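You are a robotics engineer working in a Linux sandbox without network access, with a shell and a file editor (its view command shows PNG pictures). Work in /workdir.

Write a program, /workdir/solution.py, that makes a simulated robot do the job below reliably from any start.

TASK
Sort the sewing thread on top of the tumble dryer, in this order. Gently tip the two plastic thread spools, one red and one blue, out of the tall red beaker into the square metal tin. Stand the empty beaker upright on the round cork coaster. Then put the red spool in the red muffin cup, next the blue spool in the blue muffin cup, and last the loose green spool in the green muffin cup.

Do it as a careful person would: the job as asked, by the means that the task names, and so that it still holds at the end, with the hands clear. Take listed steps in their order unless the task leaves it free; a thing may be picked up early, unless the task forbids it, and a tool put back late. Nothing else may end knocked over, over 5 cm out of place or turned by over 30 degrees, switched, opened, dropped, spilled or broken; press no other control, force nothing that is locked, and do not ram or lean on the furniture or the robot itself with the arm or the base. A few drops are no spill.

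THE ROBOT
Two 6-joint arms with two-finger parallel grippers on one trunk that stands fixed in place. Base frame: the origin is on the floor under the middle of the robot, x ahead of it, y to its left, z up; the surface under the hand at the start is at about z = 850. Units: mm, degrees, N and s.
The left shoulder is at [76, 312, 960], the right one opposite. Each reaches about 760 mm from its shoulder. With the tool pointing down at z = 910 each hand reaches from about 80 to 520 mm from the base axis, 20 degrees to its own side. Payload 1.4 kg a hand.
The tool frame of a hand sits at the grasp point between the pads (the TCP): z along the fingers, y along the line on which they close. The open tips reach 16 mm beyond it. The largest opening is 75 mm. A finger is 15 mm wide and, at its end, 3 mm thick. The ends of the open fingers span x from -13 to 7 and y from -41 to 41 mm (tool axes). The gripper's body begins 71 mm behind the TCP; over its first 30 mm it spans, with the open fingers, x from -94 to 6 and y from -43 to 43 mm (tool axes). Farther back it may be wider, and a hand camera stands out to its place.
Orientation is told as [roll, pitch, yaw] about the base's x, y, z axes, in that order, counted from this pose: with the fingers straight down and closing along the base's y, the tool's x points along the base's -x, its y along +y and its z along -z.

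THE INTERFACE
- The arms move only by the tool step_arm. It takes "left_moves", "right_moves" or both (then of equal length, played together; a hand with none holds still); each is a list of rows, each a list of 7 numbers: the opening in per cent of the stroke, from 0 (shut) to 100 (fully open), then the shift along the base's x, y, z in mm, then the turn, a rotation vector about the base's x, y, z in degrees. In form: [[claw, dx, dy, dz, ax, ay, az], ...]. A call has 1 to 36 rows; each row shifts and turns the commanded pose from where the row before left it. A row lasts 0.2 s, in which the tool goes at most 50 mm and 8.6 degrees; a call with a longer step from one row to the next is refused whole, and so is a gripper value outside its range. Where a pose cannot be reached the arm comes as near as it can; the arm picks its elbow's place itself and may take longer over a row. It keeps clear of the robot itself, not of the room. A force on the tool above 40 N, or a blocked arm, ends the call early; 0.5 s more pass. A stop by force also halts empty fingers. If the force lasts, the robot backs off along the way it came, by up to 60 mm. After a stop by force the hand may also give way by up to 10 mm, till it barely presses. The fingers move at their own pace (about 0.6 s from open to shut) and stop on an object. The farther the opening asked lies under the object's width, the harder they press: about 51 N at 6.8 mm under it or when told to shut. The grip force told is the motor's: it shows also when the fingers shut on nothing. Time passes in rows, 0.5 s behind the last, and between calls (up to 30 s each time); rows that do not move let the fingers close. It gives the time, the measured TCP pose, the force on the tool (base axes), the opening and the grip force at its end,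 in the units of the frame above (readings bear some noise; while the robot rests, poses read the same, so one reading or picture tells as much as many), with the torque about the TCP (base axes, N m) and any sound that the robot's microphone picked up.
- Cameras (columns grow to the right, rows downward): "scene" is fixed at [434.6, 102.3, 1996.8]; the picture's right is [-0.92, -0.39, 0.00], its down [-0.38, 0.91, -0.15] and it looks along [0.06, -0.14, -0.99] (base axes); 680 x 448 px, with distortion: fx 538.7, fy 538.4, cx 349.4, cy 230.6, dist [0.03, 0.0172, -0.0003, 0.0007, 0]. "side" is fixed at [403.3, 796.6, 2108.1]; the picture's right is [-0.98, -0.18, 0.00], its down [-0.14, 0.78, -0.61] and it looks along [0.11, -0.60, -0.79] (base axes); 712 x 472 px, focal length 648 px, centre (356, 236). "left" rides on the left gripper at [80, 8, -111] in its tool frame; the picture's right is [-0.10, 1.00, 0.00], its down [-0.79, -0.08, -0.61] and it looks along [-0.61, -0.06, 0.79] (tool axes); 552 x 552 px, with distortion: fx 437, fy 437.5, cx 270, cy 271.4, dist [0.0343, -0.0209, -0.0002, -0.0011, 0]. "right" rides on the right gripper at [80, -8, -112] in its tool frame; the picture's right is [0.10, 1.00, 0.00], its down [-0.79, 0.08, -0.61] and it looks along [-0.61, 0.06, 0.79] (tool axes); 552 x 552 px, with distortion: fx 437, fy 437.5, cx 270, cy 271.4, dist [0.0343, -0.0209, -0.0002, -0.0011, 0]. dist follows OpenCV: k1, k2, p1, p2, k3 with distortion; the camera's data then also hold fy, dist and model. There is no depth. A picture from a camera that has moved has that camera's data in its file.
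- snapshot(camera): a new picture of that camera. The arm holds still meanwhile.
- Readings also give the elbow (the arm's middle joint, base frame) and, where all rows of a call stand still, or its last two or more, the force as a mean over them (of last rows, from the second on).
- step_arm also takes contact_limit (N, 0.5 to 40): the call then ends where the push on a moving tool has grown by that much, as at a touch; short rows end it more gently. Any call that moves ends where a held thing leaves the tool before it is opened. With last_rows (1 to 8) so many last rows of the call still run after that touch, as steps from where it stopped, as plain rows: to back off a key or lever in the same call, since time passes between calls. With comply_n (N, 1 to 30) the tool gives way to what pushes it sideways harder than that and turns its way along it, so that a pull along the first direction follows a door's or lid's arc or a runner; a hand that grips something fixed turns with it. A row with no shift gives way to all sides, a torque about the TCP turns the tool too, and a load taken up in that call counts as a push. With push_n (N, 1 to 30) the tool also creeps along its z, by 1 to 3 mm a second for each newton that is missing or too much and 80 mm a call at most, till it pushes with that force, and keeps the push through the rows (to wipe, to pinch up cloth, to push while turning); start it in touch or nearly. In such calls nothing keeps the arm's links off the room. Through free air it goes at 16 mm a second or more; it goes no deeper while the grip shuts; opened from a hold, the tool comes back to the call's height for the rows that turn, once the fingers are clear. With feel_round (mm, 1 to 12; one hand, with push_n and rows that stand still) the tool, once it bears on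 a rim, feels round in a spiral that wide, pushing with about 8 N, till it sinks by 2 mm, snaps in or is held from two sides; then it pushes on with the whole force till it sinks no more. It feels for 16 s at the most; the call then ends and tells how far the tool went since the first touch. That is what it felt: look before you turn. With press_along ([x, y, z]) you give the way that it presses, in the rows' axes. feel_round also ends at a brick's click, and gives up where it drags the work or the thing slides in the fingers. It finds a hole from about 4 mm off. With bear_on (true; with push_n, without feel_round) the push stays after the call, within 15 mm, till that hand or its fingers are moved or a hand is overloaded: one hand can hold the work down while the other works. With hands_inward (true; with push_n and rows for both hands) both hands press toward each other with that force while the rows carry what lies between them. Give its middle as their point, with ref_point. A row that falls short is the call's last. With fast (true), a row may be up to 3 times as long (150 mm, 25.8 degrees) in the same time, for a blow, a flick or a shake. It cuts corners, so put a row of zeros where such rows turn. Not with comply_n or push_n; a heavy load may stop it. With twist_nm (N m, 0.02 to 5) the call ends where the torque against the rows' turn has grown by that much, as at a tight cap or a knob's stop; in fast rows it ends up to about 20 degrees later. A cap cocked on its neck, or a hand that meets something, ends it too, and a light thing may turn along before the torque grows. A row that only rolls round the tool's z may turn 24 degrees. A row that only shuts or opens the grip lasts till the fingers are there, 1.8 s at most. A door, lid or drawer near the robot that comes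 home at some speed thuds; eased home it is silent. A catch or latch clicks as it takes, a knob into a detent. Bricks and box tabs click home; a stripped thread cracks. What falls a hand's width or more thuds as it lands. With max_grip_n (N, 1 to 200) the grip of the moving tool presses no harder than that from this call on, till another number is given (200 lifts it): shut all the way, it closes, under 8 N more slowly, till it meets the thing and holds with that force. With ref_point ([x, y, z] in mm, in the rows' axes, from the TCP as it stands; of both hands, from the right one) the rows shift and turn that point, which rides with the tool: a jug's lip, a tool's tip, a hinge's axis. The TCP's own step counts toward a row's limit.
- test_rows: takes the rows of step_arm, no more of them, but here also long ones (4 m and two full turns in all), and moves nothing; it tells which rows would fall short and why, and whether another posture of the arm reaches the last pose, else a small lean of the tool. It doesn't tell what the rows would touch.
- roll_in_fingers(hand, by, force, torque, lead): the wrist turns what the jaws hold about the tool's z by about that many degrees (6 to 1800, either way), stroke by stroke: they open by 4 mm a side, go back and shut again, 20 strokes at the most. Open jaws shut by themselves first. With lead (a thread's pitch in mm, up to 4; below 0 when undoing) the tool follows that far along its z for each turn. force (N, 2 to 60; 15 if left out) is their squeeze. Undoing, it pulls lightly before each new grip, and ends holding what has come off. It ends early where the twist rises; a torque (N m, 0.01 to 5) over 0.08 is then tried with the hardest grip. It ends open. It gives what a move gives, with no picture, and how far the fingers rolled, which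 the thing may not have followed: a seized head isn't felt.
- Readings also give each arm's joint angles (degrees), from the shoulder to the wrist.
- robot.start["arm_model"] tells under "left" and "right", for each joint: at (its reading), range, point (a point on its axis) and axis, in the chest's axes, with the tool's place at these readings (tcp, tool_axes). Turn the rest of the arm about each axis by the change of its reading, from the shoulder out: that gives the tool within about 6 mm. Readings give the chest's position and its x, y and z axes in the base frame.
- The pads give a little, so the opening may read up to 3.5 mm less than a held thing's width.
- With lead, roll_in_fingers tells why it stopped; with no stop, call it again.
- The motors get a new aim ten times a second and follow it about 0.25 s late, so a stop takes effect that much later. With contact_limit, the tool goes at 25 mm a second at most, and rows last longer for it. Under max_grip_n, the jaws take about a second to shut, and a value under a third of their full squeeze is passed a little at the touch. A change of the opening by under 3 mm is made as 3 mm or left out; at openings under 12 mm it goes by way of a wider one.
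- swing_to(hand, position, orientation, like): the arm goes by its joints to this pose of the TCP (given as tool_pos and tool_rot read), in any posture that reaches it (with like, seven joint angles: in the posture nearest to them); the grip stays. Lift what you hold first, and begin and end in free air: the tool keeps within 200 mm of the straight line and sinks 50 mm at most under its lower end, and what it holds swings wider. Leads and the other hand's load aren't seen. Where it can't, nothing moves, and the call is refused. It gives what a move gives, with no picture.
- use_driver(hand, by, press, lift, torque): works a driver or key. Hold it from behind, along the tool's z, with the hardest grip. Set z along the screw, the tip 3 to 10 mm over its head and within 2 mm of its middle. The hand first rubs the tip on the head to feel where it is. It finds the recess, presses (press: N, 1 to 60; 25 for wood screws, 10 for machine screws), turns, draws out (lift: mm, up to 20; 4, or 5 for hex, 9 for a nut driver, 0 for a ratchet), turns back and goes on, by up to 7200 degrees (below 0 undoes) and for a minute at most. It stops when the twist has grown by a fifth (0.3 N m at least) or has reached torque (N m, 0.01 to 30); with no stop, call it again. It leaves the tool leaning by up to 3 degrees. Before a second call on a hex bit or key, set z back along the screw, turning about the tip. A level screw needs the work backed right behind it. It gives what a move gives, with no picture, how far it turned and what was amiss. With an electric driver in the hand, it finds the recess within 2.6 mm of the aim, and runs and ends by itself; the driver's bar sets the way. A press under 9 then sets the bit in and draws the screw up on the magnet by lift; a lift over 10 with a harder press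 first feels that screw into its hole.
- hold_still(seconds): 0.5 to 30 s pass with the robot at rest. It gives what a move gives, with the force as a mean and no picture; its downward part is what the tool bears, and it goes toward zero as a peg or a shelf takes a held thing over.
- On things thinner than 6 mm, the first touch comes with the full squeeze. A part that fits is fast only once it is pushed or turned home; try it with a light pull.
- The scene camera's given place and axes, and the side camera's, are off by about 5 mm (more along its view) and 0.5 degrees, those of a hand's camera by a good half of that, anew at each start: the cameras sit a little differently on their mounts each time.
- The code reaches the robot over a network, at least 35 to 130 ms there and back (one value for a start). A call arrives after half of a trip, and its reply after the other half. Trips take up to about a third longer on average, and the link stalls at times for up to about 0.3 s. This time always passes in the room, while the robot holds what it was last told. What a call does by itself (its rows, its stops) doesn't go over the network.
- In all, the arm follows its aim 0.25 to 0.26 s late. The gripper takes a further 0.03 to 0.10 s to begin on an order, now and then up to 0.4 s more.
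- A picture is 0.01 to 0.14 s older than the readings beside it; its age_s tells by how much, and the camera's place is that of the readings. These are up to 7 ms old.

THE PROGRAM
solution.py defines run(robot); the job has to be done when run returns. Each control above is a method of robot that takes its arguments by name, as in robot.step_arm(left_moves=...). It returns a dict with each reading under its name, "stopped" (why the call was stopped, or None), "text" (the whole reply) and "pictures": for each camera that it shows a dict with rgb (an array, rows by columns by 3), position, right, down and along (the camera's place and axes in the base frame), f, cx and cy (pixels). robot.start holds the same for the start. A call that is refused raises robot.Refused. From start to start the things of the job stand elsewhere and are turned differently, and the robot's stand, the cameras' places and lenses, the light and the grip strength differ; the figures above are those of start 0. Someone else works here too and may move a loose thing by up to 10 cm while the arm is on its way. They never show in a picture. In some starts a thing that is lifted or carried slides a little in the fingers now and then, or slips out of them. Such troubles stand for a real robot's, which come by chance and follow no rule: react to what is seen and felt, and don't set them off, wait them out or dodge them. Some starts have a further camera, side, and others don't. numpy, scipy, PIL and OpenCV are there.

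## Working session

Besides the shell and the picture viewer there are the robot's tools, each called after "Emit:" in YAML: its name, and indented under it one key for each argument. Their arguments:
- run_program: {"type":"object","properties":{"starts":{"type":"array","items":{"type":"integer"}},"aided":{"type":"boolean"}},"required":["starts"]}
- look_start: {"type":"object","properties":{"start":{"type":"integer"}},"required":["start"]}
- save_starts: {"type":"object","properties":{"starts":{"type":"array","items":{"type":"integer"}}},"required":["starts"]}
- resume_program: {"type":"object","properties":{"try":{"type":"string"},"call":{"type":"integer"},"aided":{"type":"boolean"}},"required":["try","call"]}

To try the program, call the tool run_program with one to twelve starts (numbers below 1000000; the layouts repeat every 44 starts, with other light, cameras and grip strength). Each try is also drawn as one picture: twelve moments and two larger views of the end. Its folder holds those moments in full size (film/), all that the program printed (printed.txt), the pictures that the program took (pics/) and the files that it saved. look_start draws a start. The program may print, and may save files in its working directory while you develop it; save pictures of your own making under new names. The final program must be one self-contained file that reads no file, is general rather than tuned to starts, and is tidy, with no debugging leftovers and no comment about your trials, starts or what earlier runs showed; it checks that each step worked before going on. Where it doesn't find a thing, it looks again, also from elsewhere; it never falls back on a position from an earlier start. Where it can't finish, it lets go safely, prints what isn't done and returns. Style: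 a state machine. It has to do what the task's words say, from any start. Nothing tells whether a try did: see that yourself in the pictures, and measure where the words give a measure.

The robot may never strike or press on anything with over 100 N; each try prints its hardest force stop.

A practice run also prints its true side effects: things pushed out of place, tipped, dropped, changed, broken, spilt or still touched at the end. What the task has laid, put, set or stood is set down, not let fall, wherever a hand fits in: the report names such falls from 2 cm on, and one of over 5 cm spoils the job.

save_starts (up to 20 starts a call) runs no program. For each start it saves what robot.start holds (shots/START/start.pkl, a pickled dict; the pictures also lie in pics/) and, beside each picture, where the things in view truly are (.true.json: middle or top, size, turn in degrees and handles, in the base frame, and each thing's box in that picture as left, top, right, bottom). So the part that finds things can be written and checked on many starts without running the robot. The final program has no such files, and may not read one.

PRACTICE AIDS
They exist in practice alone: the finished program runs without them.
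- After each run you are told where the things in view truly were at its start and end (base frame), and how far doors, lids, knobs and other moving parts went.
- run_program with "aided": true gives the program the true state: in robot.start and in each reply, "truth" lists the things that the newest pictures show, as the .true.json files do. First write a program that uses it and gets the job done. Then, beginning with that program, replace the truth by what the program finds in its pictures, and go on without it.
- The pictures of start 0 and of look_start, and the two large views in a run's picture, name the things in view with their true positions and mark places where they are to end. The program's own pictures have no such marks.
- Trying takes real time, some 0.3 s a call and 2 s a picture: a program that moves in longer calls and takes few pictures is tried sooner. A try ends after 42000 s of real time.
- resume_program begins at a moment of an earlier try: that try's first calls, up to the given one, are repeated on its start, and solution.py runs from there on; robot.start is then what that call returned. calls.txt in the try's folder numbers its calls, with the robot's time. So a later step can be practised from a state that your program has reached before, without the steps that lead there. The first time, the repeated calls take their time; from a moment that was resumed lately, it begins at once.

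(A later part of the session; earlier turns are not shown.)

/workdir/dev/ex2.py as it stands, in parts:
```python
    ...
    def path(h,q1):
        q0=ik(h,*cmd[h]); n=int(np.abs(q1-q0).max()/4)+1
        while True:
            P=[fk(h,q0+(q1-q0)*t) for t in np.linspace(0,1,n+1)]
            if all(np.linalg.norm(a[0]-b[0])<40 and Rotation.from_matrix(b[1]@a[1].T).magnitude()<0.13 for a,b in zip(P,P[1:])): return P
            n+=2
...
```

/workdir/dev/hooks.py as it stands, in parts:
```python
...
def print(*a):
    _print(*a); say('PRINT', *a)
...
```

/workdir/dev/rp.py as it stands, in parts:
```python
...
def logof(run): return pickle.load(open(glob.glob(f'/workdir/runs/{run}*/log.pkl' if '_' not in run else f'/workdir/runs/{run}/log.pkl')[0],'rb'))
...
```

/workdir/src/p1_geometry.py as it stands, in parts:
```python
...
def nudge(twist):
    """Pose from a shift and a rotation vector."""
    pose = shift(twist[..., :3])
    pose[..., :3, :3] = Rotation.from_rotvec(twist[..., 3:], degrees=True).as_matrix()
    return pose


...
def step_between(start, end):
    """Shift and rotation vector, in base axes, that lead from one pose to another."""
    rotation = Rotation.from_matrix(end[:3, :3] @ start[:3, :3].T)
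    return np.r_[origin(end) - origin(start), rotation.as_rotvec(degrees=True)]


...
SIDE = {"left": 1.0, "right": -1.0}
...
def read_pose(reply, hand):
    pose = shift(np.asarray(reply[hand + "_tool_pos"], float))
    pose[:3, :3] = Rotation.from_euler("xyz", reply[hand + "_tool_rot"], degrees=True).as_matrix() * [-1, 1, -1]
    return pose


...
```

```bash
cd /workdir; cat src/p7*.py
```

```text
# ----------------------------------------------------------------------------------------------
# The job
# ----------------------------------------------------------------------------------------------

GRIP_N = {"beaker": 25.0, "spool": 15.0, "tin": 40.0}
HELD_WIDTHS = {"beaker": [(56.0, 74.0)], "spool": [(18.0, 29.5), (34.0, 42.0)]}
POUR_TILTS = (124.0, 140.0, 156.0)
TIN_TOO_FAR, TIN_NEAR = 655.0, 585.0
HOME = np.array([285.0, 300.0, TOP + 200.0])
SEARCH_SPOTS = np.array(grid([470.0, 690.0], [-260.0, 0.0, 240.0])).T
MOST_SETBACKS, MOST_RAKES = 14, 9


class Job:
    """The state machine. Each state is a method that does one step and returns the next state."""

    def __init__(self, robot):
        self.robot = robot
        self.scene = Scene(robot.start)
        self.planner = Planner(self.scene)
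        self.arms = {hand: Arm(robot, self.scene, hand) for hand in SIDE}
        self.left, self.right = self.arms["left"], self.arms["right"]
        self.fixed_cameras = [name for name in robot.start["pictures"] if name not in SIDE]
        self.poured, self.sorted = False, set()
        self.tin_offset = np.zeros(3)
        self.taken_by = {}
        self.count = Counter()

    def run(self):
        state = self.survey
        while state:
            try:
                state = state()
            except (Setback, self.robot.Refused) as trouble:
                print("Setback:", trouble)
                self.count["setbacks"] += 1
                if state != self.give_up:
                    state = self.recover if self.count["setbacks"] <= MOST_SETBACKS else self.give_up
                elif self.count["setbacks"] > MOST_SETBACKS + 4:
                    state = self.report

    # What is left to do ------------------------------------------------------------------------

    @property
    def colour(self):
        """The colour of the next spool to sort, or None."""
        return next((colour for colour in COLOURS if colour not in self.sorted), None)

    def beaker_is_home(self):
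        scene = self.scene
        return (scene.beaker.located and scene.coaster.located and not scene.beaker.missing
                and norm(scene.spot(scene.beaker) - scene.spot(scene.coaster)) < COASTER_RADIUS - BEAKER_FOOT - 2)

    # Looking -----------------------------------------------------------------------------------

    def look(self, camera):
        """Takes a picture and returns the things that it shows."""
        picture = Picture(self.robot.snapshot(camera=camera)["pictures"][camera])
        arm = self.arms.get(camera)
        if arm and arm.held and not self.scene.review_hold(camera, picture, arm):
            thing = arm.held
            self.drop_from_mind(arm)
            raise Setback(f"the {thing.name} is not in the hand")
        return self.scene.update(camera, picture, self.arms)

    def inspect(self, arm, target, distance, avoid=()):
        """Looks at a point with a hand's camera; returns the things seen."""
        for move in islice(self.planner.viewpoints(arm, target, distance, avoid), 10):
            if self.travel(arm, move.joints, None if arm.held else STROKE):
                return self.look(arm.hand)
        return []

    def examine(self, arm, thing, distance):
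        """Looks at a thing from near by, and from elsewhere if that doesn't show it."""
        places = []
        for _ in range(3):
            self.find(thing)
            if thing in self.inspect(arm, origin(self.scene.pose(thing)), distance, places):
                return
            places.append(origin(arm.pose @ self.scene.eye(arm.hand)))
        self.find(thing)

    def seek(self, thing, spots):
        """Looks for a thing with all cameras, then over each spot; returns whether it was seen."""
        for arm in self.arms.values():
            self.park(arm)
        if any(thing in self.look(name) for name in [*self.fixed_cameras, *SIDE]):
            return True
        for spot in spots:
            for arm in sorted(self.arms.values(), key=lambda arm: norm(spot - arm_foot(arm.hand)[:2])):
                if not arm.held and norm(spot - arm_foot(arm.hand)[:2]) < 780:
                    if thing in self.inspect(arm, np.r_[spot, TOP], 340.0):
                        return True
                    self.park(arm)
        return False

    def find(self, thing):
        """Makes sure that a thing's place is known."""
        if thing.located and not thing.missing:
            return
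        last = self.scene.spot(thing) if thing.located else thing.hint
        spots = SEARCH_SPOTS if last is None else [last, *sorted(SEARCH_SPOTS, key=lambda spot: norm(spot - last))]
        if not self.seek(thing, spots):
            self.count["setbacks"] += 3
            raise Setback(f"the {thing.name} is nowhere to be seen")

    def confirm(self, arm, thing):
        """Checks from where the hand is that a thing is still in its place, or finds it anew."""
        if not any(thing in self.look(name) for name in [arm.hand, *self.fixed_cameras]):
            self.find(thing)

    # Moving ------------------------------------------------------------------------------------

    def travel(self, arm, joints, gap=None):
        """Goes by a clear route, if there is one, and sets an empty hand's opening on the way."""
        other = self.right if arm is self.left else self.left
        if origin(tool_pose(arm.hand, joints))[0] > HOME[0] + 30:
            self.park(other)
        route = self.planner.route(arm, joints, max(arm.gap, gap or 0.0))
        if route is None:
            return False
        if gap is not None:
            arm.claw = 100.0 * gap / STROKE
        arm.follow(route, STEADY if arm.held else BRISK)
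        return True

    def park(self, arm):
        """Takes a hand up and back to its own side, from where its camera overlooks the top."""
        side = SIDE[arm.hand]
        home = solve_joints(arm.hand, shift(HOME * [1, side, 1]) @ aim(-25.0 * side, 45.0 if arm.held else 66.0))[0]
        if not arm.is_at(home) and not self.travel(arm, home, None if arm.held else STROKE):
            arm.follow([np.clip(arm.joints + 20 * RAISE, JOINT_LOW, JOINT_HIGH), home], STEADY)

    def back_off(self, arm, length, skip=()):
        """Leaves a tight place upwards, or back along the fingers where that is clearer."""
        ways = [way[0] for way in steep_entries(arm.pose, length, 0.0)]
        arm.follow([self.planner.way_out(arm, ways, skip)], GENTLE)

    def line_up(self, arm, thing, plan):
        """Goes before the best move that plan() yields and looks from there, till the plan holds; None if none."""
        drift = np.inf
        for looks in range(6):
            for move in islice(plan(), 10):
                lookout = self.planner.lookout(arm, move, thing)
                if looks and (arm.is_at(lookout) or arm.is_behind(move.way[0])):
                    if move.gap is not None and abs(move.gap - arm.gap) > 3:
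                        arm.open(move.gap)
                    return move
                if self.travel(arm, lookout, move.gap):
                    break
            else:
                return None
            if looks >= 2 and drift < 8:
                return move
            arm.settle(lookout, 4.0)
            before = self.scene.spot(thing)
            self.confirm(arm, thing)
            drift = norm(self.scene.spot(thing) - before)
        raise Setback(f"the place of the {thing.name} doesn't settle")

    def go_in(self, arm, move):
        """Follows a move's way in, truing the arm up before the last stretch; returns the height missed."""
        arm.follow(move.way[:1], GENTLE)
        arm.settle(move.way[0], 2.5)
        if len(move.way) > 1:
            arm.follow(move.way[1:], GENTLE)
        arm.settle(move.way[-1], 1.2)
        arm.follow([move.joints], GENTLE, free=False)
        arm.settle(move.joints, 1.5, free=False)
        return arm.pose[2, 3] - move.pose[2, 3]

    def take(self, arm, thing, move):
        """Goes in, grips and lifts a thing, checking by the fingers' gap and by sight that it is held."""
        if self.go_in(arm, move) > 5.0:
            raise Setback(f"something is in the way of the grip on the {thing.name}")
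        arm.close(GRIP_N[thing.kind])
        hold = inverse(arm.pose) @ self.scene.pose(thing)
        if not self.has_width(arm, thing):
            raise Setback(f"the fingers missed the {thing.name}")
        arm.held, arm.hold = thing, seated(hold) if thing.kind == "spool" else shift(0.0, -hold[1, 3], 0.0) @ hold
        thing.located, self.taken_by[thing] = False, move
        self.back_off(arm, 30.0 if thing is self.scene.beaker else 50.0)
        self.check_hold(arm)
        self.look(arm.hand)

    def has_width(self, arm, thing):
        return any(low < arm.gap < high for low, high in HELD_WIDTHS[thing.kind])

    def check_hold(self, arm):
        if not self.has_width(arm, arm.held):
            raise Setback(f"the {arm.held.name} has slipped out of the fingers")

    def drop_from_mind(self, arm):
        self.scene.lose(arm.held, origin(arm.pose))
        arm.held = None

    def slide_tin(self, offset):
        """Pinches the tin's wall and slides it along the top; returns whether a hand could do so."""
        scene, tin = self.scene, self.scene.tin
        best = {arm: next(self.planner.tin_drags(arm, offset), None) for arm in self.arms.values() if not arm.held}
        arm = max((arm for arm in best if best[arm]), key=lambda arm: best[arm].merit, default=None)
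        move = arm and self.line_up(arm, tin, lambda: self.planner.tin_drags(arm, offset))
        if not move:
            return False
        if self.go_in(arm, move) > 8.0:
            raise Setback("something is in the way of the grip on the tin")
        start, riders = scene.spot(tin), [thing for thing in scene.things if scene.in_tin(thing)]
        arm.close(GRIP_N["tin"])
        gripped = origin(arm.pose)
        try:
            arm.follow(move.sequel, GENTLE, free=False)
            arm.settle(move.sequel[-1], 3.0, free=False)
        finally:
            self.tin_offset += (origin(arm.pose) - gripped) * [1, 1, 0]
            for thing in riders:
                scene.slide(thing, origin(arm.pose) - gripped, 7.0)
        expected = scene.spot(tin)
        arm.open(move.gap)
        self.back_off(arm, 50.0)
        self.park(arm)
        for name in [*self.fixed_cameras, *SIDE]:
            self.look(name)
        self.tin_offset[:2] += scene.spot(tin) - expected
        if norm(scene.spot(tin) - start) < 0.3 * norm(offset):
            raise Setback("the tin did not come along")
        return True

    # States ------------------------------------------------------------------------------------

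    def survey(self):
        for name in self.fixed_cameras:
            self.scene.update(name, Picture(self.robot.start["pictures"][name]), self.arms)
        for hand, arm in self.arms.items():
            self.scene.follow_hand(hand, Picture(self.robot.start["pictures"][hand]), arm)
            pose = read_pose(self.robot.start, hand)
            rises = np.linspace(0.0, max(TOP + 150.0 - pose[2, 3], 0.0), 6)[1:]
            arm.follow(solve_joints(hand, shift(rises[:, None] * UP) @ pose)[0], STEADY)
            self.park(arm)
        for name in [*self.fixed_cameras, *SIDE]:
            self.look(name)
        return self.take_stock

    def take_stock(self):
        """Makes sure that all places are known, and picks the first step that is still to be done."""
        scene = self.scene
        held = [arm.held for arm in self.arms.values()]
        for thing in scene.things:
            if thing.kind != "spool" and thing not in held:
                self.find(thing)
        if self.left.held:
            return self.stand_beaker if self.poured else self.pour
        if not self.poured:
            far = norm(scene.spot(scene.tin) - arm_foot("right")[:2]) > TIN_TOO_FAR
            return self.draw_tin if far and self.count["draws"] < 2 else self.take_beaker
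        if self.right.held:
            return self.put_spool
        if not self.beaker_is_home():
            return self.take_beaker
        if self.colour:
            return self.take_spool
        return self.return_tin if norm(self.tin_offset) > 20 and self.count["returns"] < 3 else self.finish

    def draw_tin(self):
        """Brings a far tin within reach; it is put back at the end."""
        self.count["draws"] += 1
        scene = self.scene
        offset = self.planner.tin_shift(min(TIN_NEAR, norm(scene.spot(scene.tin) - arm_foot("right")[:2]) - 50))
        if norm(offset) > 15:
            self.slide_tin(offset)
        return self.take_stock

    def take_beaker(self):
        arm, beaker = self.left, self.scene.beaker
        self.examine(arm, beaker, 330.0)
        move = self.line_up(arm, beaker, lambda: self.planner.beaker_grips(arm))
        if not move:
            raise Setback("there is no way to grip the beaker")
        self.take(arm, beaker, move)
        return self.take_stock

    def pour(self):
        """Tips the beaker over the tin with its lip low, and checks that both spools have come out."""
        arm, scene = self.left, self.scene
        steepest = POUR_TILTS[min(self.count["pours"], len(POUR_TILTS) - 1)]
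        tilts = np.arange(40.0, steepest + 1, 4.0)
        for _ in range(3):
            place, hold = scene.belief["tin"], arm.hold
            path = next((path for path in islice(self.planner.pours(arm, tilts), 10) if self.travel(arm, path[0])), None)
            if path is None:
                raise Setback("there is no way to tip the beaker over the tin")
            self.confirm(arm, scene.tin)
            if norm(scene.belief["tin"] - place) < 5 and arm.hold is hold:
                break
        else:
            raise Setback("the place of the tin doesn't settle")
        spools = [scene.spools["red"], scene.spools["blue"]]
        self.count["pours"] += 1
        arm.follow(path[tilts <= 96], (12.0, 4.0))
        arm.settle(path[tilts <= 96][-1], 2.0)
        arm.follow(path[tilts > 96], TIPPING)
        arm.wait(1.0)
        self.back_off(arm, 50.0)
        for spool in spools:
            scene.lose(spool, scene.spot(scene.tin))
        self.check_hold(arm)
        self.poured = all(spool.located or self.seek(spool, [scene.spot(scene.tin)]) for spool in spools)
        if not self.poured and self.count["pours"] > len(POUR_TILTS):
            raise Setback("the spools don't come out of the beaker")
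        return self.take_stock

    def stand_beaker(self):
        arm, scene = self.left, self.scene
        move = self.line_up(arm, scene.coaster, lambda: self.planner.beaker_stands(
            arm, np.r_[scene.spot(scene.coaster), TOP + COASTER_HEIGHT]))
        if not move:
            raise Setback("there is no way to stand the beaker on the coaster")
        self.set_beaker_down(move, TOP + COASTER_HEIGHT)
        self.look(arm.hand)
        self.park(arm)
        self.confirm(arm, scene.beaker)
        if not self.beaker_is_home():
            raise Setback("the beaker is not in the middle of the coaster")
        return self.take_stock

    def set_beaker_down(self, move, height):
        arm, beaker = self.left, self.scene.beaker
        self.go_in(arm, move)
        arm.follow([self.scene.joints(arm.hand, shift(-2.0 * UP) @ move.pose)[0]], GENTLE, free=False)
        self.check_hold(arm)
        self.scene.put(beaker, [*origin(arm.pose @ arm.hold)[:2], 0.0], shift(height * UP), 4.0)
        arm.held = None
        arm.open(STROKE)
        back = [-65 * unit(arm.pose[:3, 2] * [1, 1, steep]) for steep in (0.5, 1.0)]
        arm.follow([self.planner.way_out(arm, back, [beaker])], GENTLE)

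    def take_spool(self):
        """Picks the next spool up, unless it first has to be freed from a wall or from the other."""
        arm, spool, cup = self.right, self.scene.spools[self.colour], self.scene.cups[self.colour]
        self.examine(arm, spool, 210.0)
        best = next(self.planner.spool_grips(arm, spool, cup), None)
        wanted = 1.0 - 2.0 * self.count[spool, "rakes"] if self.scene.in_tin(spool) else -np.inf
        if not best or best.merit < wanted:
            return self.free_spool
        move = self.line_up(arm, spool, lambda: self.planner.spool_grips(arm, spool, cup))
        if not move:
            return self.free_spool
        self.take(arm, spool, move)
        return self.put_spool

    def free_spool(self):
        """Rakes a spool, or the one in its way, into the open; else draws the tin nearer."""
        scene, wanted = self.scene, self.scene.spools[self.colour]
        self.count[wanted, "rakes"] += 1
        if self.count[wanted, "rakes"] > MOST_RAKES:
            raise Setback(f"the {wanted.name} can't be freed")
        near = [spool for spool in scene.spools.values() if spool.located and norm(scene.spot(spool) - scene.spot(wanted)) < 70]
        options = []
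        for gain, spool, way in self.planner.rake_ways(wanted, near)[:3]:
            for arm, bonus in ((self.right, 2.5), (self.left, 0.0)):
                move = next(self.planner.rakes(arm, spool, way), None)
                if move:
                    options.append((0.7 * gain + min(move.merit, 8.0) + bonus, arm, spool, way))
        if not options or self.count[wanted, "rakes"] % 4 == 0:
            return self.draw_tin if scene.in_tin(wanted) else self.take_spool
        _, arm, spool, way = max(options, key=lambda option: option[0])
        place = scene.spot(spool)
        move = self.line_up(arm, spool, lambda: self.planner.rakes(arm, spool, way) if norm(scene.spot(spool) - place) < 12 else [])
        if move:
            self.go_in(arm, move._replace(room=0.0))
            arm.follow(move.sequel[:1], RAKING, free=False)
            arm.follow(move.sequel[1:], GENTLE)
            scene.slide(spool, 0.6 * RAKE_STROKE * way, 15.0)
            scene.belief.loosen("tin", [3.0, 3.0, 2.0])
        return self.take_spool

    def put_spool(self):
        """Lowers the held spool into its cup, lets go, and checks that it lies nowhere else."""
        arm, scene, spool = self.right, self.scene, self.right.held
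        cup, width = scene.cups[spool.colour], 2 * (SPOOL_FLANGE if arm.gap < 32 else SPOOL_HALF)
        move = self.line_up(arm, cup, lambda: self.planner.cup_drops(arm, cup, arm.hold, width))
        if not move:
            raise Setback(f"there is no way to reach into the {cup.name}")
        self.go_in(arm, move)
        self.check_hold(arm)
        arm.held = None
        scene.lose(spool, scene.spot(cup))
        arm.open(width + RELEASE)
        arm.follow(move.way[::-1], GENTLE)
        arm.open(width + 4 * RELEASE)
        if arm.gap < width + 2 * RELEASE:
            self.shed_cup(arm, move, width)
        self.inspect(arm, origin(scene.pose(cup)), 230.0)
        if spool.located:
            raise Setback(f"the {spool.name} has missed its cup")
        self.sorted.add(spool.colour)
        spool.sought = False
        return self.take_stock

    def shed_cup(self, arm, move, width):
        """Sets a cup back that the opening fingers have caught from inside."""
        arm.follow([*move.way, move.joints], GENTLE, free=False)
        arm.open(width + 1.0)
        arm.follow(move.way[::-1], GENTLE)

    def return_tin(self):
        self.count["returns"] += 1
        if not any(self.slide_tin(-share * self.tin_offset) for share in (1.0, 0.85, 0.6)):
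            raise Setback("there is no way to put the tin back")
        return self.take_stock

    def finish(self):
        """Takes the hands clear, and looks whether all that was done still holds."""
        for arm in self.arms.values():
            self.park(arm)
        for name in [*self.fixed_cameras, "left"]:
            self.look(name)
        return self.report if self.beaker_is_home() else self.take_stock

    def recover(self):
        """Lets go of anything that isn't properly held, withdraws, and looks round."""
        for arm in self.arms.values():
            arm.wait(0.5)
            if arm.held and not self.has_width(arm, arm.held):
                self.drop_from_mind(arm)
            if arm.pose[2, 3] < TOP + 130:
                if not arm.held:
                    arm.open(min(max(arm.gap + 8, 34.0), STROKE))
                self.back_off(arm, 60.0)
            self.park(arm)
        for thing in self.scene.things:
            if thing.located:
                self.scene.belief.loosen(thing.name, [3.0, 3.0, 0.0])
        for name in [*self.fixed_cameras, *SIDE]:
            self.look(name)
        return self.take_stock

    def give_up(self):
        """Sets down what is held where it was taken from, and takes the hands clear."""
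        for arm in self.arms.values():
            if arm.held and self.has_width(arm, arm.held):
                move = self.taken_by[arm.held]
                self.travel(arm, self.scene.joints(arm.hand, shift(30 * UP) @ move.pose)[0])
                arm.follow([move.joints], GENTLE, free=False)
                arm.held = None
                arm.open(move.gap)
                arm.follow(move.way[::-1], GENTLE)
            arm.held = None
            self.park(arm)
        return self.report

    def report(self):
        left = [] if self.poured else ["the spools are not tipped into the tin"]
        left += [] if self.beaker_is_home() else ["the beaker is not on the coaster"]
        left += [f"the {colour} spool is not in its cup" for colour in COLOURS if colour not in self.sorted]
        left += [] if norm(self.tin_offset) < 40 else ["the tin is not back in its place"]
        print("Not done: " + "; ".join(left) + "." if left else "Done.")


def run(robot):
    Job(robot).run()
```

```bash
cd /workdir; cat src/p4*.py
```

```text
# ----------------------------------------------------------------------------------------------
# The scene: one estimate of the things' places, the cameras' errors and the arms' errors
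# ----------------------------------------------------------------------------------------------

COLOURS = ("red", "blue", "green")
WORK_MIDDLE, WORK_RADIUS = np.array([600.0, 0.0]), 440.0
SEARCH_STEP = {"beaker": 6.0, "cup": 4.0, "coaster": 5.0, "tin": 10.0, "spool": 3.0}
GOOD_MATCH = {"beaker": 0.5, "cup": 0.55, "coaster": 0.5, "tin": 0.35, "spool": 0.4}
JOINT_PLAY = np.array([1.0, 1.0, 1.0, 0.3, 0.3, 0.3])
CUBE = np.array(grid([-1, 1], [-1, 1], [-1, 1]), float).T
Sighting = namedtuple("Sighting", "trace place rest")


class Belief:
    """A Gaussian estimate made of named blocks of numbers."""

    def __init__(self):
        self.mean, self.covariance, self.blocks = np.zeros(0), np.zeros((0, 0)), {}

    def __getitem__(self, name):
        return self.mean[self.blocks[name]]

    def sigma(self, name):
        return np.sqrt(np.diag(self.covariance))[self.blocks[name]]

    def reset(self, name, sigma, value=0.0):
        if name not in self.blocks:
            self.blocks[name] = len(self.mean) + np.arange(len(sigma))
            self.mean = np.pad(self.mean, (0, len(sigma)))
            self.covariance = np.pad(self.covariance, (0, len(sigma)))
        self.loosen(name, sigma, keep=0.0)
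        self.mean[self.blocks[name]] = value

    def loosen(self, name, sigma, keep=1.0):
        """Scales a block by keep and adds doubt to it."""
        block = self.blocks[name]
        self.mean[block] *= keep
        self.covariance[block] *= keep
        self.covariance[:, block] *= keep
        self.covariance[block, block] += np.square(sigma)

    def weigh(self, names, residuals, adopt):
        """Misfit of a measurement that depends on the named blocks; adopts it if asked to."""
        used = np.concatenate([self.blocks[name] for name in names])
        splits = np.cumsum([len(self.blocks[name]) for name in names])[:-1]
        prior = self.covariance[np.ix_(used, used)]
        information = np.linalg.inv(prior)
        state, posterior, misfit = robust_fit(
            lambda states: residuals(dict(zip(names, np.split(states, splits, -1)))), self.mean[used], information)
        if adopt:
            gain = self.covariance[:, used] @ information
            self.mean += gain @ (state - self.mean[used])
            self.covariance += gain @ (posterior - prior) @ gain.T
        return misfit


class Scene:
    """What is known of the things and of where the hands and cameras truly are."""

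    def __init__(self, start):
        self.belief = Belief()
        self.tin = Thing("tin", "tin", "dark")
        self.beaker = Thing("beaker", "beaker", "red")
        self.coaster = Thing("coaster", "coaster", "cork")
        self.cups = {colour: Thing(colour + " cup", "cup", colour) for colour in COLOURS}
        self.spools = {colour: Thing(colour + " spool", "spool", colour) for colour in COLOURS}
        self.things = [self.beaker, *self.cups.values(), self.coaster, self.tin, *self.spools.values()]
        self.spools["red"].sought = self.spools["blue"].sought = False
        self.mounts, self.last_joints, self.mount_known = {}, {}, set()
        self.counter_edge = -np.inf
        for name, shot in start["pictures"].items():
            if name in SIDE:
                self.mounts[name] = inverse(read_pose(start, name)) @ Picture(shot).told_pose
                self.last_joints[name] = read_joints(start, name)
                self.belief.reset((name, "mount"), [1.8, 1.8, 3.0, 0.25, 0.25, 0.25])
                self.belief.reset((name, "joints"), [0.7, 0.7, 0.7, 2.5, 2.5, 2.5])
                self.belief.reset((name, "foot"), [6.0, 6.0, 6.0])
                self.belief.reset((name, "play"), JOINT_PLAY)
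            else:
                self.belief.reset((name, "mount"), [4.0, 4.0, 8.0, 0.4, 0.4, 0.4])

    def pose(self, thing):
        return thing.pose_at(self.belief[thing.name])

    def spot(self, thing):
        return self.belief[thing.name][:2]

    def put(self, thing, place, rest=None, doubt=40.0):
        """Starts a thing's estimate anew at a place (x, y, yaw)."""
        thing.rest = thing.rest if rest is None else rest
        thing.located, thing.missing, thing.seen_near = True, False, False
        turned = thing is self.tin or thing.kind == "spool" and thing.lying
        self.belief.reset(thing.name, [doubt, doubt, 20.0 if turned else 0.01], place)

    def lose(self, thing, hint):
        """Forgets a thing's place; it will be sought round the hint first."""
        thing.located, thing.sought, thing.hint = False, True, np.array(hint[:2])

    def slide(self, thing, offset, doubt):
        self.put(thing, self.belief[thing.name] + np.r_[offset[:2], 0.0], doubt=doubt)

    def tool(self, hand, joints, state=None):
        """True pose of the tool at the given joint readings."""
        state = state or self.belief
        return shift(state[hand, "foot"]) @ tool_pose(hand, joints + state[hand, "joints"]) @ nudge(state[hand, "play"])

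    def joints(self, hand, pose):
        """Joint readings at which the tool is truly at the poses, and whether they can be had."""
        state = self.belief
        joints, spare = solve_joints(hand, shift(-state[hand, "foot"]) @ pose @ inverse(nudge(state[hand, "play"])))
        joints = joints - state[hand, "joints"]
        return joints, (spare > 0) & (joints > JOINT_LOW).all(-1) & (joints < JOINT_HIGH).all(-1)

    def camera(self, name, picture, state=None):
        state = state or self.belief
        pose = picture.told_pose
        if name in SIDE:
            pose = self.tool(name, self.last_joints[name], state) @ self.mounts[name]
        return pose @ nudge(state[name, "mount"])

    def eye(self, hand):
        """Pose of a hand's camera in its tool frame."""
        return self.mounts[hand] @ nudge(self.belief[hand, "mount"])

    def floor(self, spots):
        """Height of what a spool would lie on at some spots."""
        if not self.tin.located:
            return np.full(len(spots), TOP)
        local = moved(inverse(self.pose(self.tin)), np.c_[spots, np.zeros(len(spots))])
        return TOP + TIN_WALL * (beyond_tin_wall(local) < 0)

    def in_tin(self, thing):
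        return thing.located and self.floor(self.spot(thing)[None])[0] > TOP

    def update(self, name, picture, arms):
        """Takes in a picture; returns the things that it shows."""
        if name in SIDE:
            self.follow_hand(name, picture, arms[name])
        view = inverse(self.camera(name, picture))
        hidden = self.robot_mask(name, picture, view, arms)
        held = [arm.held for arm in arms.values()]
        sightings = {}
        for thing in self.things:
            if thing.sought and thing not in held:
                evidence = self.evidence_for(picture, view, thing) * ~hidden
                sighting = self.sight(name, picture, evidence, view, thing)
                if sighting:
                    sightings[thing] = sighting
                elif thing.located and thing is not self.tin:
                    thing.missing |= picture.lacks(evidence, thing.kind, view @ self.pose(thing))
        seen = self.absorb(name, picture, sightings)
        for thing in seen:
            thing.missing = False
            thing.seen_near |= name in SIDE and norm(origin(view @ self.pose(thing))) < 300
            if thing.kind == "spool" and self.in_tin(thing):
                self.keep_inside(thing)
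        for thing in {self.beaker, self.coaster}.intersection(seen):
            self.counter_edge = max(self.counter_edge, self.spot(thing)[1] + COASTER_RADIUS + 5)
        return seen

    def keep_inside(self, spool):
        """Moves the tin's estimate where a spool would otherwise reach into its wall."""
        def overlap(state):
            pose = inverse(self.tin.pose_at(state["tin"])) @ spool.pose_at(state[spool.name])
            return (beyond_tin_wall(moved(pose, SKETCH["spool"])).max(-1, keepdims=True) + TIN_WALL).clip(0)

        if 0.5 < overlap(self.belief)[0] < 9.0:
            self.belief.loosen("tin", [2.0, 2.0, 0.3])
            self.belief.weigh(["tin", spool.name], lambda state: 4 * overlap(state), adopt=True)

    def follow_hand(self, hand, picture, arm):
        """Notes the arm's posture at a picture, and sets the camera's mount by the open fingers."""
        joints = solve_joints(hand, picture.told_pose @ inverse(self.mounts[hand]))[0]
        keep = 0.9 * np.exp(-norm(joints - self.last_joints[hand]) / 30.0)
        self.belief.loosen((hand, "play"), JOINT_PLAY * np.sqrt(1 - keep**2), keep)
        self.last_joints[hand] = joints
        if hand in self.mount_known or arm.gap < STROKE - 1:
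            return
        points, directions = finger_outline()

        def outline(pose):
            ahead = picture.pixels(moved(pose, points + 0.1 * directions)) - picture.pixels(moved(pose, points))
            return points, unit(ahead[:, ::-1] * [-1, 1])

        trace = picture.trace(picture.evidence["dark"], "fingers", outline, inverse(self.eye(hand)),
                              [6, 6, 6, 0.3, 0.3, 0.3], 24)
        if trace and trace.share > 0.7:
            self.belief.weigh([(hand, "mount")], lambda state: 2 * trace.weight * picture.misses(
                inverse(self.mounts[hand] @ nudge(state[hand, "mount"])), trace), adopt=True)
            self.mount_known.add(hand)

    def review_hold(self, hand, picture, arm):
        """Corrects a hold that has clearly slid or swung between the pads; False if nothing is there."""
        view, kind = inverse(self.eye(hand)), arm.held.kind
        evidence = picture.evidence[arm.held.colour] * ~picture.cover([moved(view, part) for part in hand_solids(arm.gap)], 4)

        def outline(tool):
            points, normals = picture.silhouette(kind, tool @ arm.hold)
            return moved(arm.hold, points), normals

        for reach in (5.0, 12.0):
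            trace = picture.trace(evidence, kind, outline, view, [reach, 0.7, reach, 0.7, 1.5 * reach, 0.7], 3.5 * reach)
            if trace and trace.support > 0.7 and len(trace.points) >= 15:
                hold = inverse(view) @ trace.pose @ arm.hold
                if norm(moved(hold, SKETCH[kind]) - moved(arm.hold, SKETCH[kind])).max() > 5.0:
                    arm.hold = hold
                return True
        return not picture.lacks(evidence, kind, view @ arm.hold)

    def robot_mask(self, name, picture, view, arms):
        """The part of a picture that the arms and what they hold cover."""
        solids = []
        for hand, arm in arms.items():
            tool = view @ self.tool(hand, self.last_joints[hand] if hand == name else arm.joints)
            solids += [moved(tool, part) for part in hand_solids(arm.gap)]
            if arm.held:
                solids.append(moved(tool @ arm.hold, 1.1 * np.vstack(PARTS[arm.held.kind])))
            if hand != name:
                knots = [origin(frame) for frame in arm_frames(hand, arm.joints)[:4]]
                solids += [moved(view, np.vstack([a + 45 * CUBE, b + 45 * CUBE])) for a, b in zip(knots, knots[1:])]
                solids += [moved(tool, ball[:3] + ball[3] * CUBE) for ball in BODY_BALLS]
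        return picture.cover(solids, 6 if name in SIDE else 4)

    def evidence_for(self, picture, view, thing):
        """A thing's evidence, but none for it on things of its colour and none against it where it may be hidden."""
        eye = origin(inverse(view))
        alike, screens = [], []
        for other in self.things:
            if other is thing or not other.located or other is self.coaster:
                continue
            pose = self.pose(other)
            solid = moved(view @ pose, np.vstack(PARTS[other.kind]))
            if other is self.tin:
                behind = origin(self.pose(thing) if thing.located else pose) if thing.located or thing.kind == "spool" else eye
                for wall in pose @ turn(2, [0, 90, 180, 270]):
                    if np.prod(moved(inverse(wall), np.array([eye, behind]))[:, 0] - TIN_HALF) < 0:
                        screens.append(moved(view @ wall, TIN_FACE))
            elif other.colour == thing.colour:
                alike += [solid] * (other.kind != "spool")
            elif thing is self.coaster:
                alike.append(solid)
            elif not thing.located or norm(self.spot(other) - eye[:2]) < norm(self.spot(thing) - eye[:2]):
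                screens.append(solid)
        evidence = picture.evidence[thing.colour]
        return evidence * ~(picture.cover(alike, 2) | picture.cover(screens, 2) & (evidence < 0.5))

    def search(self, picture, evidence, view, thing, centre, radius):
        """The best score of a thing's silhouette around a spot, with that place and rest."""
        step = min(SEARCH_STEP[thing.kind], radius / 3)
        offsets = np.arange(-radius, radius + 1, step)
        spots = np.array(grid(offsets, offsets)).T
        spots = centre + spots[norm(spots) <= radius + 1]
        if thing is not self.tin:
            middle = moved(view, np.c_[spots, np.full(len(spots), TOP + np.ptp(SKETCH[thing.kind][:, 2]) / 2.5)])
            spots = spots[in_front(middle) & (sample(evidence, picture.pixels(middle)[:, None])[:, 0] > 0.3)]
            spots = spots[::1 + len(spots) // 3000]
        attitudes, floors = [(thing.rest, np.arange(0.0, 90.0, 0.6 * step) if thing is self.tin else [0.0])], 0 * spots[:, 0]
        if thing.kind == "spool":
            attitudes = [(spool_rest(False), [0.0]), (spool_rest(True), np.arange(0.0, 180.0, 15.0))]
            floors = self.floor(spots)
        results = []
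        for rest, yaws in attitudes if len(spots) else []:
            scores = np.array([picture.match(evidence, thing.kind, view @ shift(*spots.T, floors) @ turn(2, yaw) @ rest)
                               for yaw in yaws])
            row, column = np.unravel_index(scores.argmax(), scores.shape)
            results.append((scores[row, column], np.r_[spots[column], yaws[row]], shift(floors[column] * UP) @ rest))
        return sorted(results, key=lambda result: -result[0])

    def sight(self, name, picture, evidence, view, thing):
        """A thing's outline in a picture, sought where it was and else all around."""
        unsure = name in SIDE and self.belief.sigma((name, "joints"))[3] > 2.0
        options, glimpses = [], []

        def consider(place, rest, reach, as_before):
            pose = view @ shift(*place[:2], 0.0) @ turn(2, place[2]) @ rest
            size = picture.focal[0] / max(norm(origin(pose)), 120.0)
            sway = 8.0 if thing.kind == "spool" else 3.0 if unsure or not as_before else 1.0
            trace = picture.trace(evidence, thing.kind, lambda at: picture.silhouette(thing.kind, at), pose,
                                  [1.5 * reach] * 3 + [sway] * 3, max(4.0, reach * size))
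            if trace and trace.support > 0.55:
                trust = (1.0 if name in SIDE else 0.4) * (0.4 if thing is self.tin else 1.0)
                merit = trace.support + trace.share + as_before * (0.15 if size > 1.6 else 0.6)
                options.append((merit, Sighting(trace._replace(weight=trust * trace.weight), place, rest)))

        regions = [(WORK_MIDDLE, WORK_RADIUS)] if thing.missing or not thing.located else []
        if not thing.located and thing.hint is not None:
            regions.insert(0, (thing.hint, 130.0))
        if thing.located:
            regions[:0] = [(self.spot(thing), 60.0 if unsure else 24.0), (self.spot(thing), 130.0)]
            if not unsure and self.belief.sigma(thing.name)[:2].max() < 8:
                consider(self.belief[thing.name], thing.rest, 5.0, True)
        if not (options and options[0][1].trace.support > 0.75 and thing.kind != "spool"):
            for centre, radius in regions:
                for score, place, rest in self.search(picture, evidence, view, thing, centre, radius):
                    if score > GOOD_MATCH[thing.kind]:
                        consider(place, rest, SEARCH_STEP[thing.kind], False)
                        glimpses.append((score, place, rest))
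                if any(sighting.trace.support > 0.7 for _, sighting in options):
                    break
        if not options:
            if thing.kind == "spool" and glimpses and (thing.missing or not thing.located):
                score, place, rest = max(glimpses, key=lambda glimpse: glimpse[0])
                if score > 0.65 and self.floor(place[None, :2])[0] > TOP:
                    self.put(thing, place, rest, 10.0)
            return None
        sighting = max(options, key=lambda option: option[0])[1]
        if not thing.located:
            self.put(thing, sighting.place, sighting.rest)
        elif thing.kind == "spool" and name not in SIDE and thing.seen_near and norm(sighting.place[:2] - self.spot(thing)) < 20:
            return sighting._replace(trace=sighting.trace._replace(weight=0.0), place=self.belief[thing.name], rest=thing.rest)
        return sighting

    def absorb(self, name, picture, sightings):
        """Adopts the outlines of one picture; a clear one that contradicts the rest has been moved."""
        parts = ("mount", "joints", "foot", "play") if name in SIDE else ("mount",)

        def weigh(things, adopt=False):
            def residuals(state):
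                view = inverse(self.camera(name, picture, state))
                return np.hstack([sightings[thing].trace.weight * picture.misses(
                    view @ thing.pose_at(state[thing.name]), sightings[thing].trace) for thing in things])
            blocks = [(name, part) for part in parts] + [thing.name for thing in things]
            return self.belief.weigh(blocks, residuals, adopt) if things else 0.0

        for thing, (_, place, rest) in sightings.items():
            period = 90.0 if thing is self.tin else 180.0
            turned = (place[2] - self.belief[thing.name][2] + period / 2) % period - period / 2
            if np.abs(rest - thing.rest).max() > 0.5 or abs(turned) > 20:
                self.put(thing, place, rest)
            else:
                self.belief.mean[self.belief.blocks[thing.name][2]] = place[2] - turned
                self.belief.loosen(thing.name, [1.0, 1.0, 3.0] if thing.kind == "spool" else [0.3, 0.3, 0.1])
        steady, odd = list(sightings), []
        while weigh(steady) > 20 + 7 * len(steady):
            odd.append(min(steady, key=lambda thing: weigh([other for other in steady if other is not thing])))
            steady.remove(odd[-1])
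        for thing in odd:
            trace, place, rest = sightings[thing]
            far = norm(place[:2] - self.spot(thing)) > 20
            if trace.support > (0.65 if far else 0.8) and trace.share > (0.3 if far else 0.5):
                self.put(thing, place, rest)
                if weigh(steady + [thing]) < weigh(steady) + 30:
                    steady.append(thing)
        weigh(steady, adopt=True)
        return steady
```

```bash
cd /workdir; cat dev/hooks.py dev/ed.py dev/build.sh; ls; ls runs 2>/dev/null | head -50
```

```text
# ---- development hooks ----
import pickle, time, copy, traceback
np.set_printoptions(suppress=True, precision=1, linewidth=200)
LOG = []
LINES = []
def say(*a):
    LINES.append(' '.join(str(x) for x in a))
    open('dev.txt', 'a').write(LINES[-1] + '\n')
_print = print
def print(*a):
    _print(*a); say('PRINT', *a)
def things_of(T): return T['things'] if isinstance(T, dict) else T or []
class Recorder:
    def __init__(s, robot):
        s.r = robot; s.start = robot.start; s.Refused = robot.Refused; s.n = 0; s.truth = robot.start.get('truth'); s.last = robot.start; s.known = {}
        s.watch(s.truth)
    def watch(s, T):
        for t in things_of(T):
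            if not any(k in t['name'] for k in ('spool', 'beaker', 'coaster', 'tin', 'muffin')): continue
            old = s.known.setdefault(t['name'], []); c = np.array(t['centre'])
            if not any(norm(c - o) < 3.5 for o in old):
                old.append(c)
                if s.n: say('      true', t['name'].split()[-1], c.astype(int), 'yaw', t.get('yaw'), 'tilt', t.get('tilt'))
    def __getattr__(s, name):
        def call(**kw):
            if s.n > 1500: raise RuntimeError('too long')
            r = getattr(s.r, name)(**kw); s.n += 1
            if r.get('truth') is not None: s.truth = r['truth']; s.watch(s.truth)
            if 'time_s' in r: s.last = r
            LOG.append(('call', s.n, name, kw, r))
            snd = [l[:150] for l in r.get('text', '').split('\n') if 'sound' in l.lower() or 'heard' in l.lower()]
            if snd or r.get('stopped'): say('  #%d' % s.n, 'STOP' if r.get('stopped') else '', r.get('stopped') or '', *snd)
            return r
        return call
def state_of(sc, arms):
    return dict(belief=copy.deepcopy(sc.belief.__dict__), things={t.name: dict(t.__dict__) for t in sc.things},
                other=copy.deepcopy({k: getattr(sc, k) for k in ('mounts', 'last_joints', 'mount_known', 'counter_edge')}),
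                arms={h: dict(copy.deepcopy({k: v for k, v in a.__dict__.items() if k not in ('robot', 'scene', 'held')}), held=a.held.name if a.held else None) for h, a in arms.items()})
SHORT = lambda t: ''.join(w[0] for w in t.name.split()) if ' ' in t.name else t.name[:3]
_look = Job.look
def look(self, camera):
    st = state_of(self.scene, self.arms); arm = self.arms.get(camera); seen = []
    if arm: pre, hold = arm.pose, arm.hold
    before = {t: self.scene.spot(t).copy() for t in self.scene.things if t.located}
    try: seen = _look(self, camera)
    finally: LOG.append(('look', self.robot.n, camera, st, state_of(self.scene, self.arms), [t.name for t in seen]))
    def d(t):
        mv = 99 if t not in before else norm(self.scene.spot(t) - before[t])
        return SHORT(t) + ('' if mv < 2.5 else ('+new' if t not in before else '+%.0f' % mv) + str(self.scene.belief[t.name].round().astype(int))) + ('S' if t.kind == 'spool' and t.colour != 'green' and not t.lying else '')
    j = step_between(pre, arm.pose) if arm else np.zeros(6)
    say('  #%d %s:' % (self.robot.n, camera), *map(d, seen), *['MISSING-' + SHORT(t) for t in self.scene.things if t.missing], ('jump %s' % j[:3]) if norm(j[:3]) > 2 else '',
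        ('hold %s' % step_between(hold, arm.hold)) if arm and arm.held and arm.hold is not hold else '')
    return seen
Job.look = look
_go = Job.go_in
def go_in(self, arm, m):
    n = self.robot.n; r = _go(self, arm, m); z = m.pose[:3, 2]
    say('  #%d in(%d)' % (self.robot.n, self.robot.n - n), origin(m.pose), 'head %.0f pitch %.0f lean %.0f' % (np.degrees(np.arctan2(z[1], z[0])), tilt(m.pose) - 90, np.degrees(np.arcsin(m.pose[2, 1]))),
        'gap', m.gap and round(m.gap), 'room %.1f merit %.1f' % (m.room, m.merit), 'miss', origin(arm.pose) - origin(m.pose)); return r
Job.go_in = go_in
_close = Arm.close
def close(self, force):
    _close(self, force); say('  #%d close gap %.1f force %s' % (self.robot.n, self.gap, self.robot.last[self.hand + '_finger_force']))
Arm.close = close
def _wrap(name):
    f = getattr(Job, name)
    def g(self):
        say('== %s #%d t=%s' % (name, self.robot.n, self.robot.last.get('time_s')))
        LOG.append(('state', self.robot.n, name, state_of(self.scene, self.arms), dict(poured=self.poured, sorted=set(self.sorted), tin_offset=self.tin_offset.copy())))
        return f(self)
    setattr(Job, name, g)
for _n in 'draw_tin take_beaker pour stand_beaker take_spool free_spool put_spool return_tin finish recover give_up'.split(): _wrap(_n)
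def run(robot):
    t0 = time.time(); rec = Recorder(robot)
    try:
        job = Job(rec); job.run()
    except Exception:
        say(traceback.format_exc()); _print(LINES[-1][-600:])
    finally:
        say('calls', rec.n, 'robot time', rec.last.get('time_s'), 'real %.0f' % (time.time() - t0), 'cpu %.0f' % time.process_time())
        _print(LINES[-1])
        pickle.dump((robot.start, LOG), open('log.pkl', 'wb'))
import glob
def sub(part,old,new,count=1):
    f=glob.glob(f'/workdir/src/p{part}*.py')[0]; s=open(f).read()
    assert s.count(old)>=1,(part,old[:60]); assert count!=1 or s.count(old)==1,('many',old[:60])
    open(f,'w').write(s.replace(old,new))
def between(part,a,b,new):
    f=glob.glob(f'/workdir/src/p{part}*.py')[0]; s=open(f).read()
    assert s.count(a)==1,(a,s.count(a)); i=s.index(a); j=s.index(b,i+len(a)) if b else len(s)
    open(f,'w').write(s[:i]+new+s[j:])
#!/bin/bash
# build.sh final | dev [extra files]
cd /workdir
if [ "$1" = final ]; then cat src/p*.py > solution.py; else shift; cat src/p*.py dev/hooks.py $(for f in "$@"; do echo dev/$f; done) > solution.py; fi
python3 -m py_compile solution.py && wc -l solution.py
__pycache__
dev
pics
runs
shots
solution.py
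src
start0
004_start3
005_start1
005_start20
005_start6
006_start1
007_start14
007_start2
007_start21
007_start26
007_start4
008_start10
008_start12
008_start14
008_start2
008_start21
008_start4
008_start5
008_start7
008_start8
008_start9
```

```bash
cd /workdir/dev; cat > /tmp/oor.py <<'EOF'
import sys,pickle,numpy as np
sys.path.insert(0,'/workdir/dev')
from rp import *
np.set_printoptions(suppress=True,precision=1,linewidth=200)
for run in sys.argv[1:]:
    start,LOG=logof(run)
    calls=[e for e in LOG if e[0]=='call']
    cmd={h:read_pose(start,h) for h in SIDE}
    show=0
    for _,n,name,kw,r in calls:
        for h in SIDE:
            for row in kw.get(h+'_moves',[]):
                t=nudge(np.array(row[1:])); c=cmd[h].copy(); c[:3,:3]=t[:3,:3]@c[:3,:3]; c[:3,3]+=t[:3,3]; cmd[h]=c
        k=[k for k in r if 'out of reach' in k]
        if k or r.get('stopped'): show=5; print(run,n,k,str(r[k[0]])[:250] if k else r['stopped'])
        if show and name=='step_arm':
            h='left' if 'left_moves' in kw else 'right'
            print('   ',n,h,len(kw[h+'_moves']),'cmd-read',step_between(read_pose(r,h),cmd[h]),'J',r[h+'_joint angles']); show-=1
EOF
python3 /tmp/oor.py 008_start4 008_start2 007_start4 2>&1 | head -70; sed -n 1,30p rp.py
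```

```text
008_start4 39 ['left hand out of reach, approached as far as the arm can'] row 5 (row 5: the arm is stretched; short by 7.0 mm and 0.0 degrees)
    39 left 10 cmd-read [-6.2 11.8 25.6 -0.1  1.4 -0.2] J [26.1, 78.6, 0.0, 15.7, 45.1, 38.4, 113.5]
    41 left 10 cmd-read [-3.6  9.9 36.3 -0.9 -0.4  0.3] J [26.0, 70.4, 0.0, 19.2, 50.1, 38.0, 112.8]
    42 left 30 cmd-read [-3.5 11.1 34.1  0.3 -0.8  0.7] J [-14.2, -35.8, 0.0, 121.5, 57.2, 63.7, -29.0]
    48 left 27 cmd-read [-5.8  6.  27.4 -0.4  0.5 -0.8] J [25.3, 54.5, 0.0, 56.0, 32.2, 17.6, -7.8]
    50 left 19 cmd-read [-6.5  7.8 22.2  0.2  1.5 -0.3] J [25.9, 61.9, 0.0, 54.0, 26.0, 16.6, 53.8]
008_start2 65 ['left hand out of reach, approached as far as the arm can'] row 1 (row 1: the arm can't take that pose from this posture; short by 8.0 mm and 1.0 degrees)
    65 left 32 cmd-read [-199.1  388.8   34.4   52.1 -116.8  -51. ] J [24.8, 72.0, 0.0, 20.8, 73.6, 16.9, 100.3]
    67 left 32 cmd-read [-199.9  389.    35.6   53.1 -118.1  -51.5] J [-14.3, -36.8, 0.0, 122.1, 55.3, 65.1, -27.6]
    151 left 24 cmd-read [-197.7  387.9   34.5  130.2  -47.7   -1.3] J [17.8, 28.0, 0.0, 100.6, -11.9, 122.7, 21.9]
    152 left 9 cmd-read [-198.1  390.3   33.1  131.1  -46.1   -2.5] J [17.1, 31.9, 0.0, 103.3, -19.7, 123.4, 19.8]
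    153 left 2 cmd-read [-197.9  390.2   34.2  130.9  -46.3   -2.7] J [17.1, 32.0, 0.0, 103.3, -19.7, 123.4, 19.6]
007_start4 288 ['right hand out of reach, approached as far as the arm can'] row 17 (row 17: the arm would meet the other arm; short by 3.0 mm and 0.0 degrees)
    288 right 17 cmd-read [-11.6  15.1  -9.3   0.2  -0.9   1.1] J [62.3, 45.3, 0.0, 42.7, 64.2, 108.7, 4.1]
    291 right 16 cmd-read [-6.7  5.7 -2.6  0.2 -0.4  0.4] J [0.5, -22.7, 0.0, 109.0, 71.0, 80.1, -24.1]
    296 right 3 cmd-read [-3.4  5.3 -1.2  0.3 -0.5  0.4] J [-0.4, -21.8, 0.0, 109.6, 72.0, 79.1, -25.0]
    298 right 3 cmd-read [-3.4  5.3 -0.2 -0.  -0.6  0.4] J [-1.9, -20.7, 0.0, 108.7, 72.9, 78.4, -26.2]
    303 right 7 cmd-read [-0.7  6.5 -3.2 -0.4 -0.6 -0.1] J [2.6, 17.2, 0.0, 79.7, 65.7, 81.2, -17.1]
007_start4 333 ['right hand out of reach, approached as far as the arm can'] row 16 (row 16: the arm would meet the other arm; short by 11.0 mm and 1.0 degrees)
    333 right 17 cmd-read [-16.7  27.2 -12.2   0.1  -1.4   1.3] J [61.0, 46.6, 0.0, 43.0, 65.1, 108.3, 1.5]
    336 right 2 cmd-read [-17.1  25.9 -11.   -0.   -1.3   1.3] J [61.1, 46.7, 0.0, 43.3, 64.6, 108.3, 1.5]
007_start4 337 ['right hand out of reach, approached as far as the arm can'] row 1 (row 1: the arm would meet the other arm; short by 25.0 mm and 5.0 degrees)
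    337 right 10 cmd-read [-33.6  -3.4   9.8  -4.1   1.    1.4] J [61.1, 46.7, 0.0, 43.3, 64.6, 108.3, 1.5]
    340 right 2 cmd-read [-33.6  -3.5   9.8  -4.2   1.    1.4] J [61.1, 46.7, 0.0, 43.3, 64.6, 108.3, 1.5]
007_start4 341 ['right hand out of reach, approached as far as the arm can'] row 1 (row 1: the arm would meet the other arm; short by 23.0 mm and 5.0 degrees)
    341 right 10 cmd-read [-50.5 -34.   32.   -8.3   3.3   1.4] J [61.1, 46.7, 0.0, 43.3, 64.6, 108.3, 1.5]
    344 right 2 cmd-read [-50.5 -34.   32.   -8.3   3.3   1.4] J [61.1, 46.7, 0.0, 43.2, 64.6, 108.3, 1.5]
007_start4 345 ['right hand out of reach, approached as far as the arm can'] row 1 (row 1: the arm would meet the other arm; short by 23.0 mm and 5.0 degrees)
    345 right 10 cmd-read [-67.3 -64.5  54.6 -12.5   5.7   1.5] J [61.1, 46.7, 0.0, 43.2, 64.6, 108.3, 1.5]
    348 right 2 cmd-read [-67.3 -64.6  54.6 -12.5   5.7   1.5] J [61.1, 46.7, 0.0, 43.2, 64.6, 108.3, 1.6]
007_start4 349 ['right hand out of reach, approached as far as the arm can'] row 1 (row 1: the arm would meet the other arm; short by 23.0 mm and 5.0 degrees)
    349 right 10 cmd-read [-84.2 -94.9  77.2 -16.6   8.1   1.5] J [61.1, 46.7, 0.0, 43.2, 64.6, 108.3, 1.6]
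    350 right 16 cmd-read [-86.  -97.5  78.6  -9.1  14.2   7.2] J [-4.4, -16.6, 0.0, 102.4, 74.6, 79.3, -26.0]
from lib import *
import sys,copy
class R: pass
def logof(run): return pickle.load(open(glob.glob(f'/workdir/runs/{run}*/log.pkl' if '_' not in run else f'/workdir/runs/{run}/log.pkl')[0],'rb'))
def restore(start,st):
    r=R(); r.start=start; sc=Scene(start); sc.belief.__dict__.update(copy.deepcopy(st['belief']))
    for t in sc.things: t.__dict__.update(st['things'][t.name])
    sc.__dict__.update(copy.deepcopy(st['other'])); arms={h:Arm(r,sc,h) for h in SIDE}
    for h,a in arms.items():
        a.__dict__.update(copy.deepcopy(st['arms'][h])); a.held=next((t for t in sc.things if t.name==a.held),None)
    return sc,arms
def relook(start,L,n,pre=None):
    l=next(l for l in L if l[0]=='look' and l[1]==n); rep=next(c for c in L if c[0]=='call' and c[1]==n)[4]
    sc,arms=restore(start,l[3]); pic=Picture(rep['pictures'][l[2]])
    if pre: pre(sc)
    a=arms.get(l[2])
    if a and a.held:
        h=a.hold; ok=sc.review_hold(l[2],pic,a); print('   hold',ok,step_between(h,a.hold))
    seen=sc.update(l[2],pic,arms)
    print(n,l[2],[(t.name,sc.belief[t.name].round().tolist()) if t.kind=='spool' else t.name for t in seen],'odd',[t.name for t in LAST['s'] if t not in seen],'missing',[t.name for t in sc.things if t.missing])
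    return sc,arms,pic,l[2]
if __name__=='__main__':
    start,L=logof(sys.argv[1]); ims=[]
    for n in map(int,sys.argv[2:]):
        sc,arms,pic,c=relook(start,L,n); ims.append(draw(sc,c,pic,LAST['s'],str(n)))
    sheet(ims,min(3,len(ims)),k=.85 if len(ims)>2 else 1)
```

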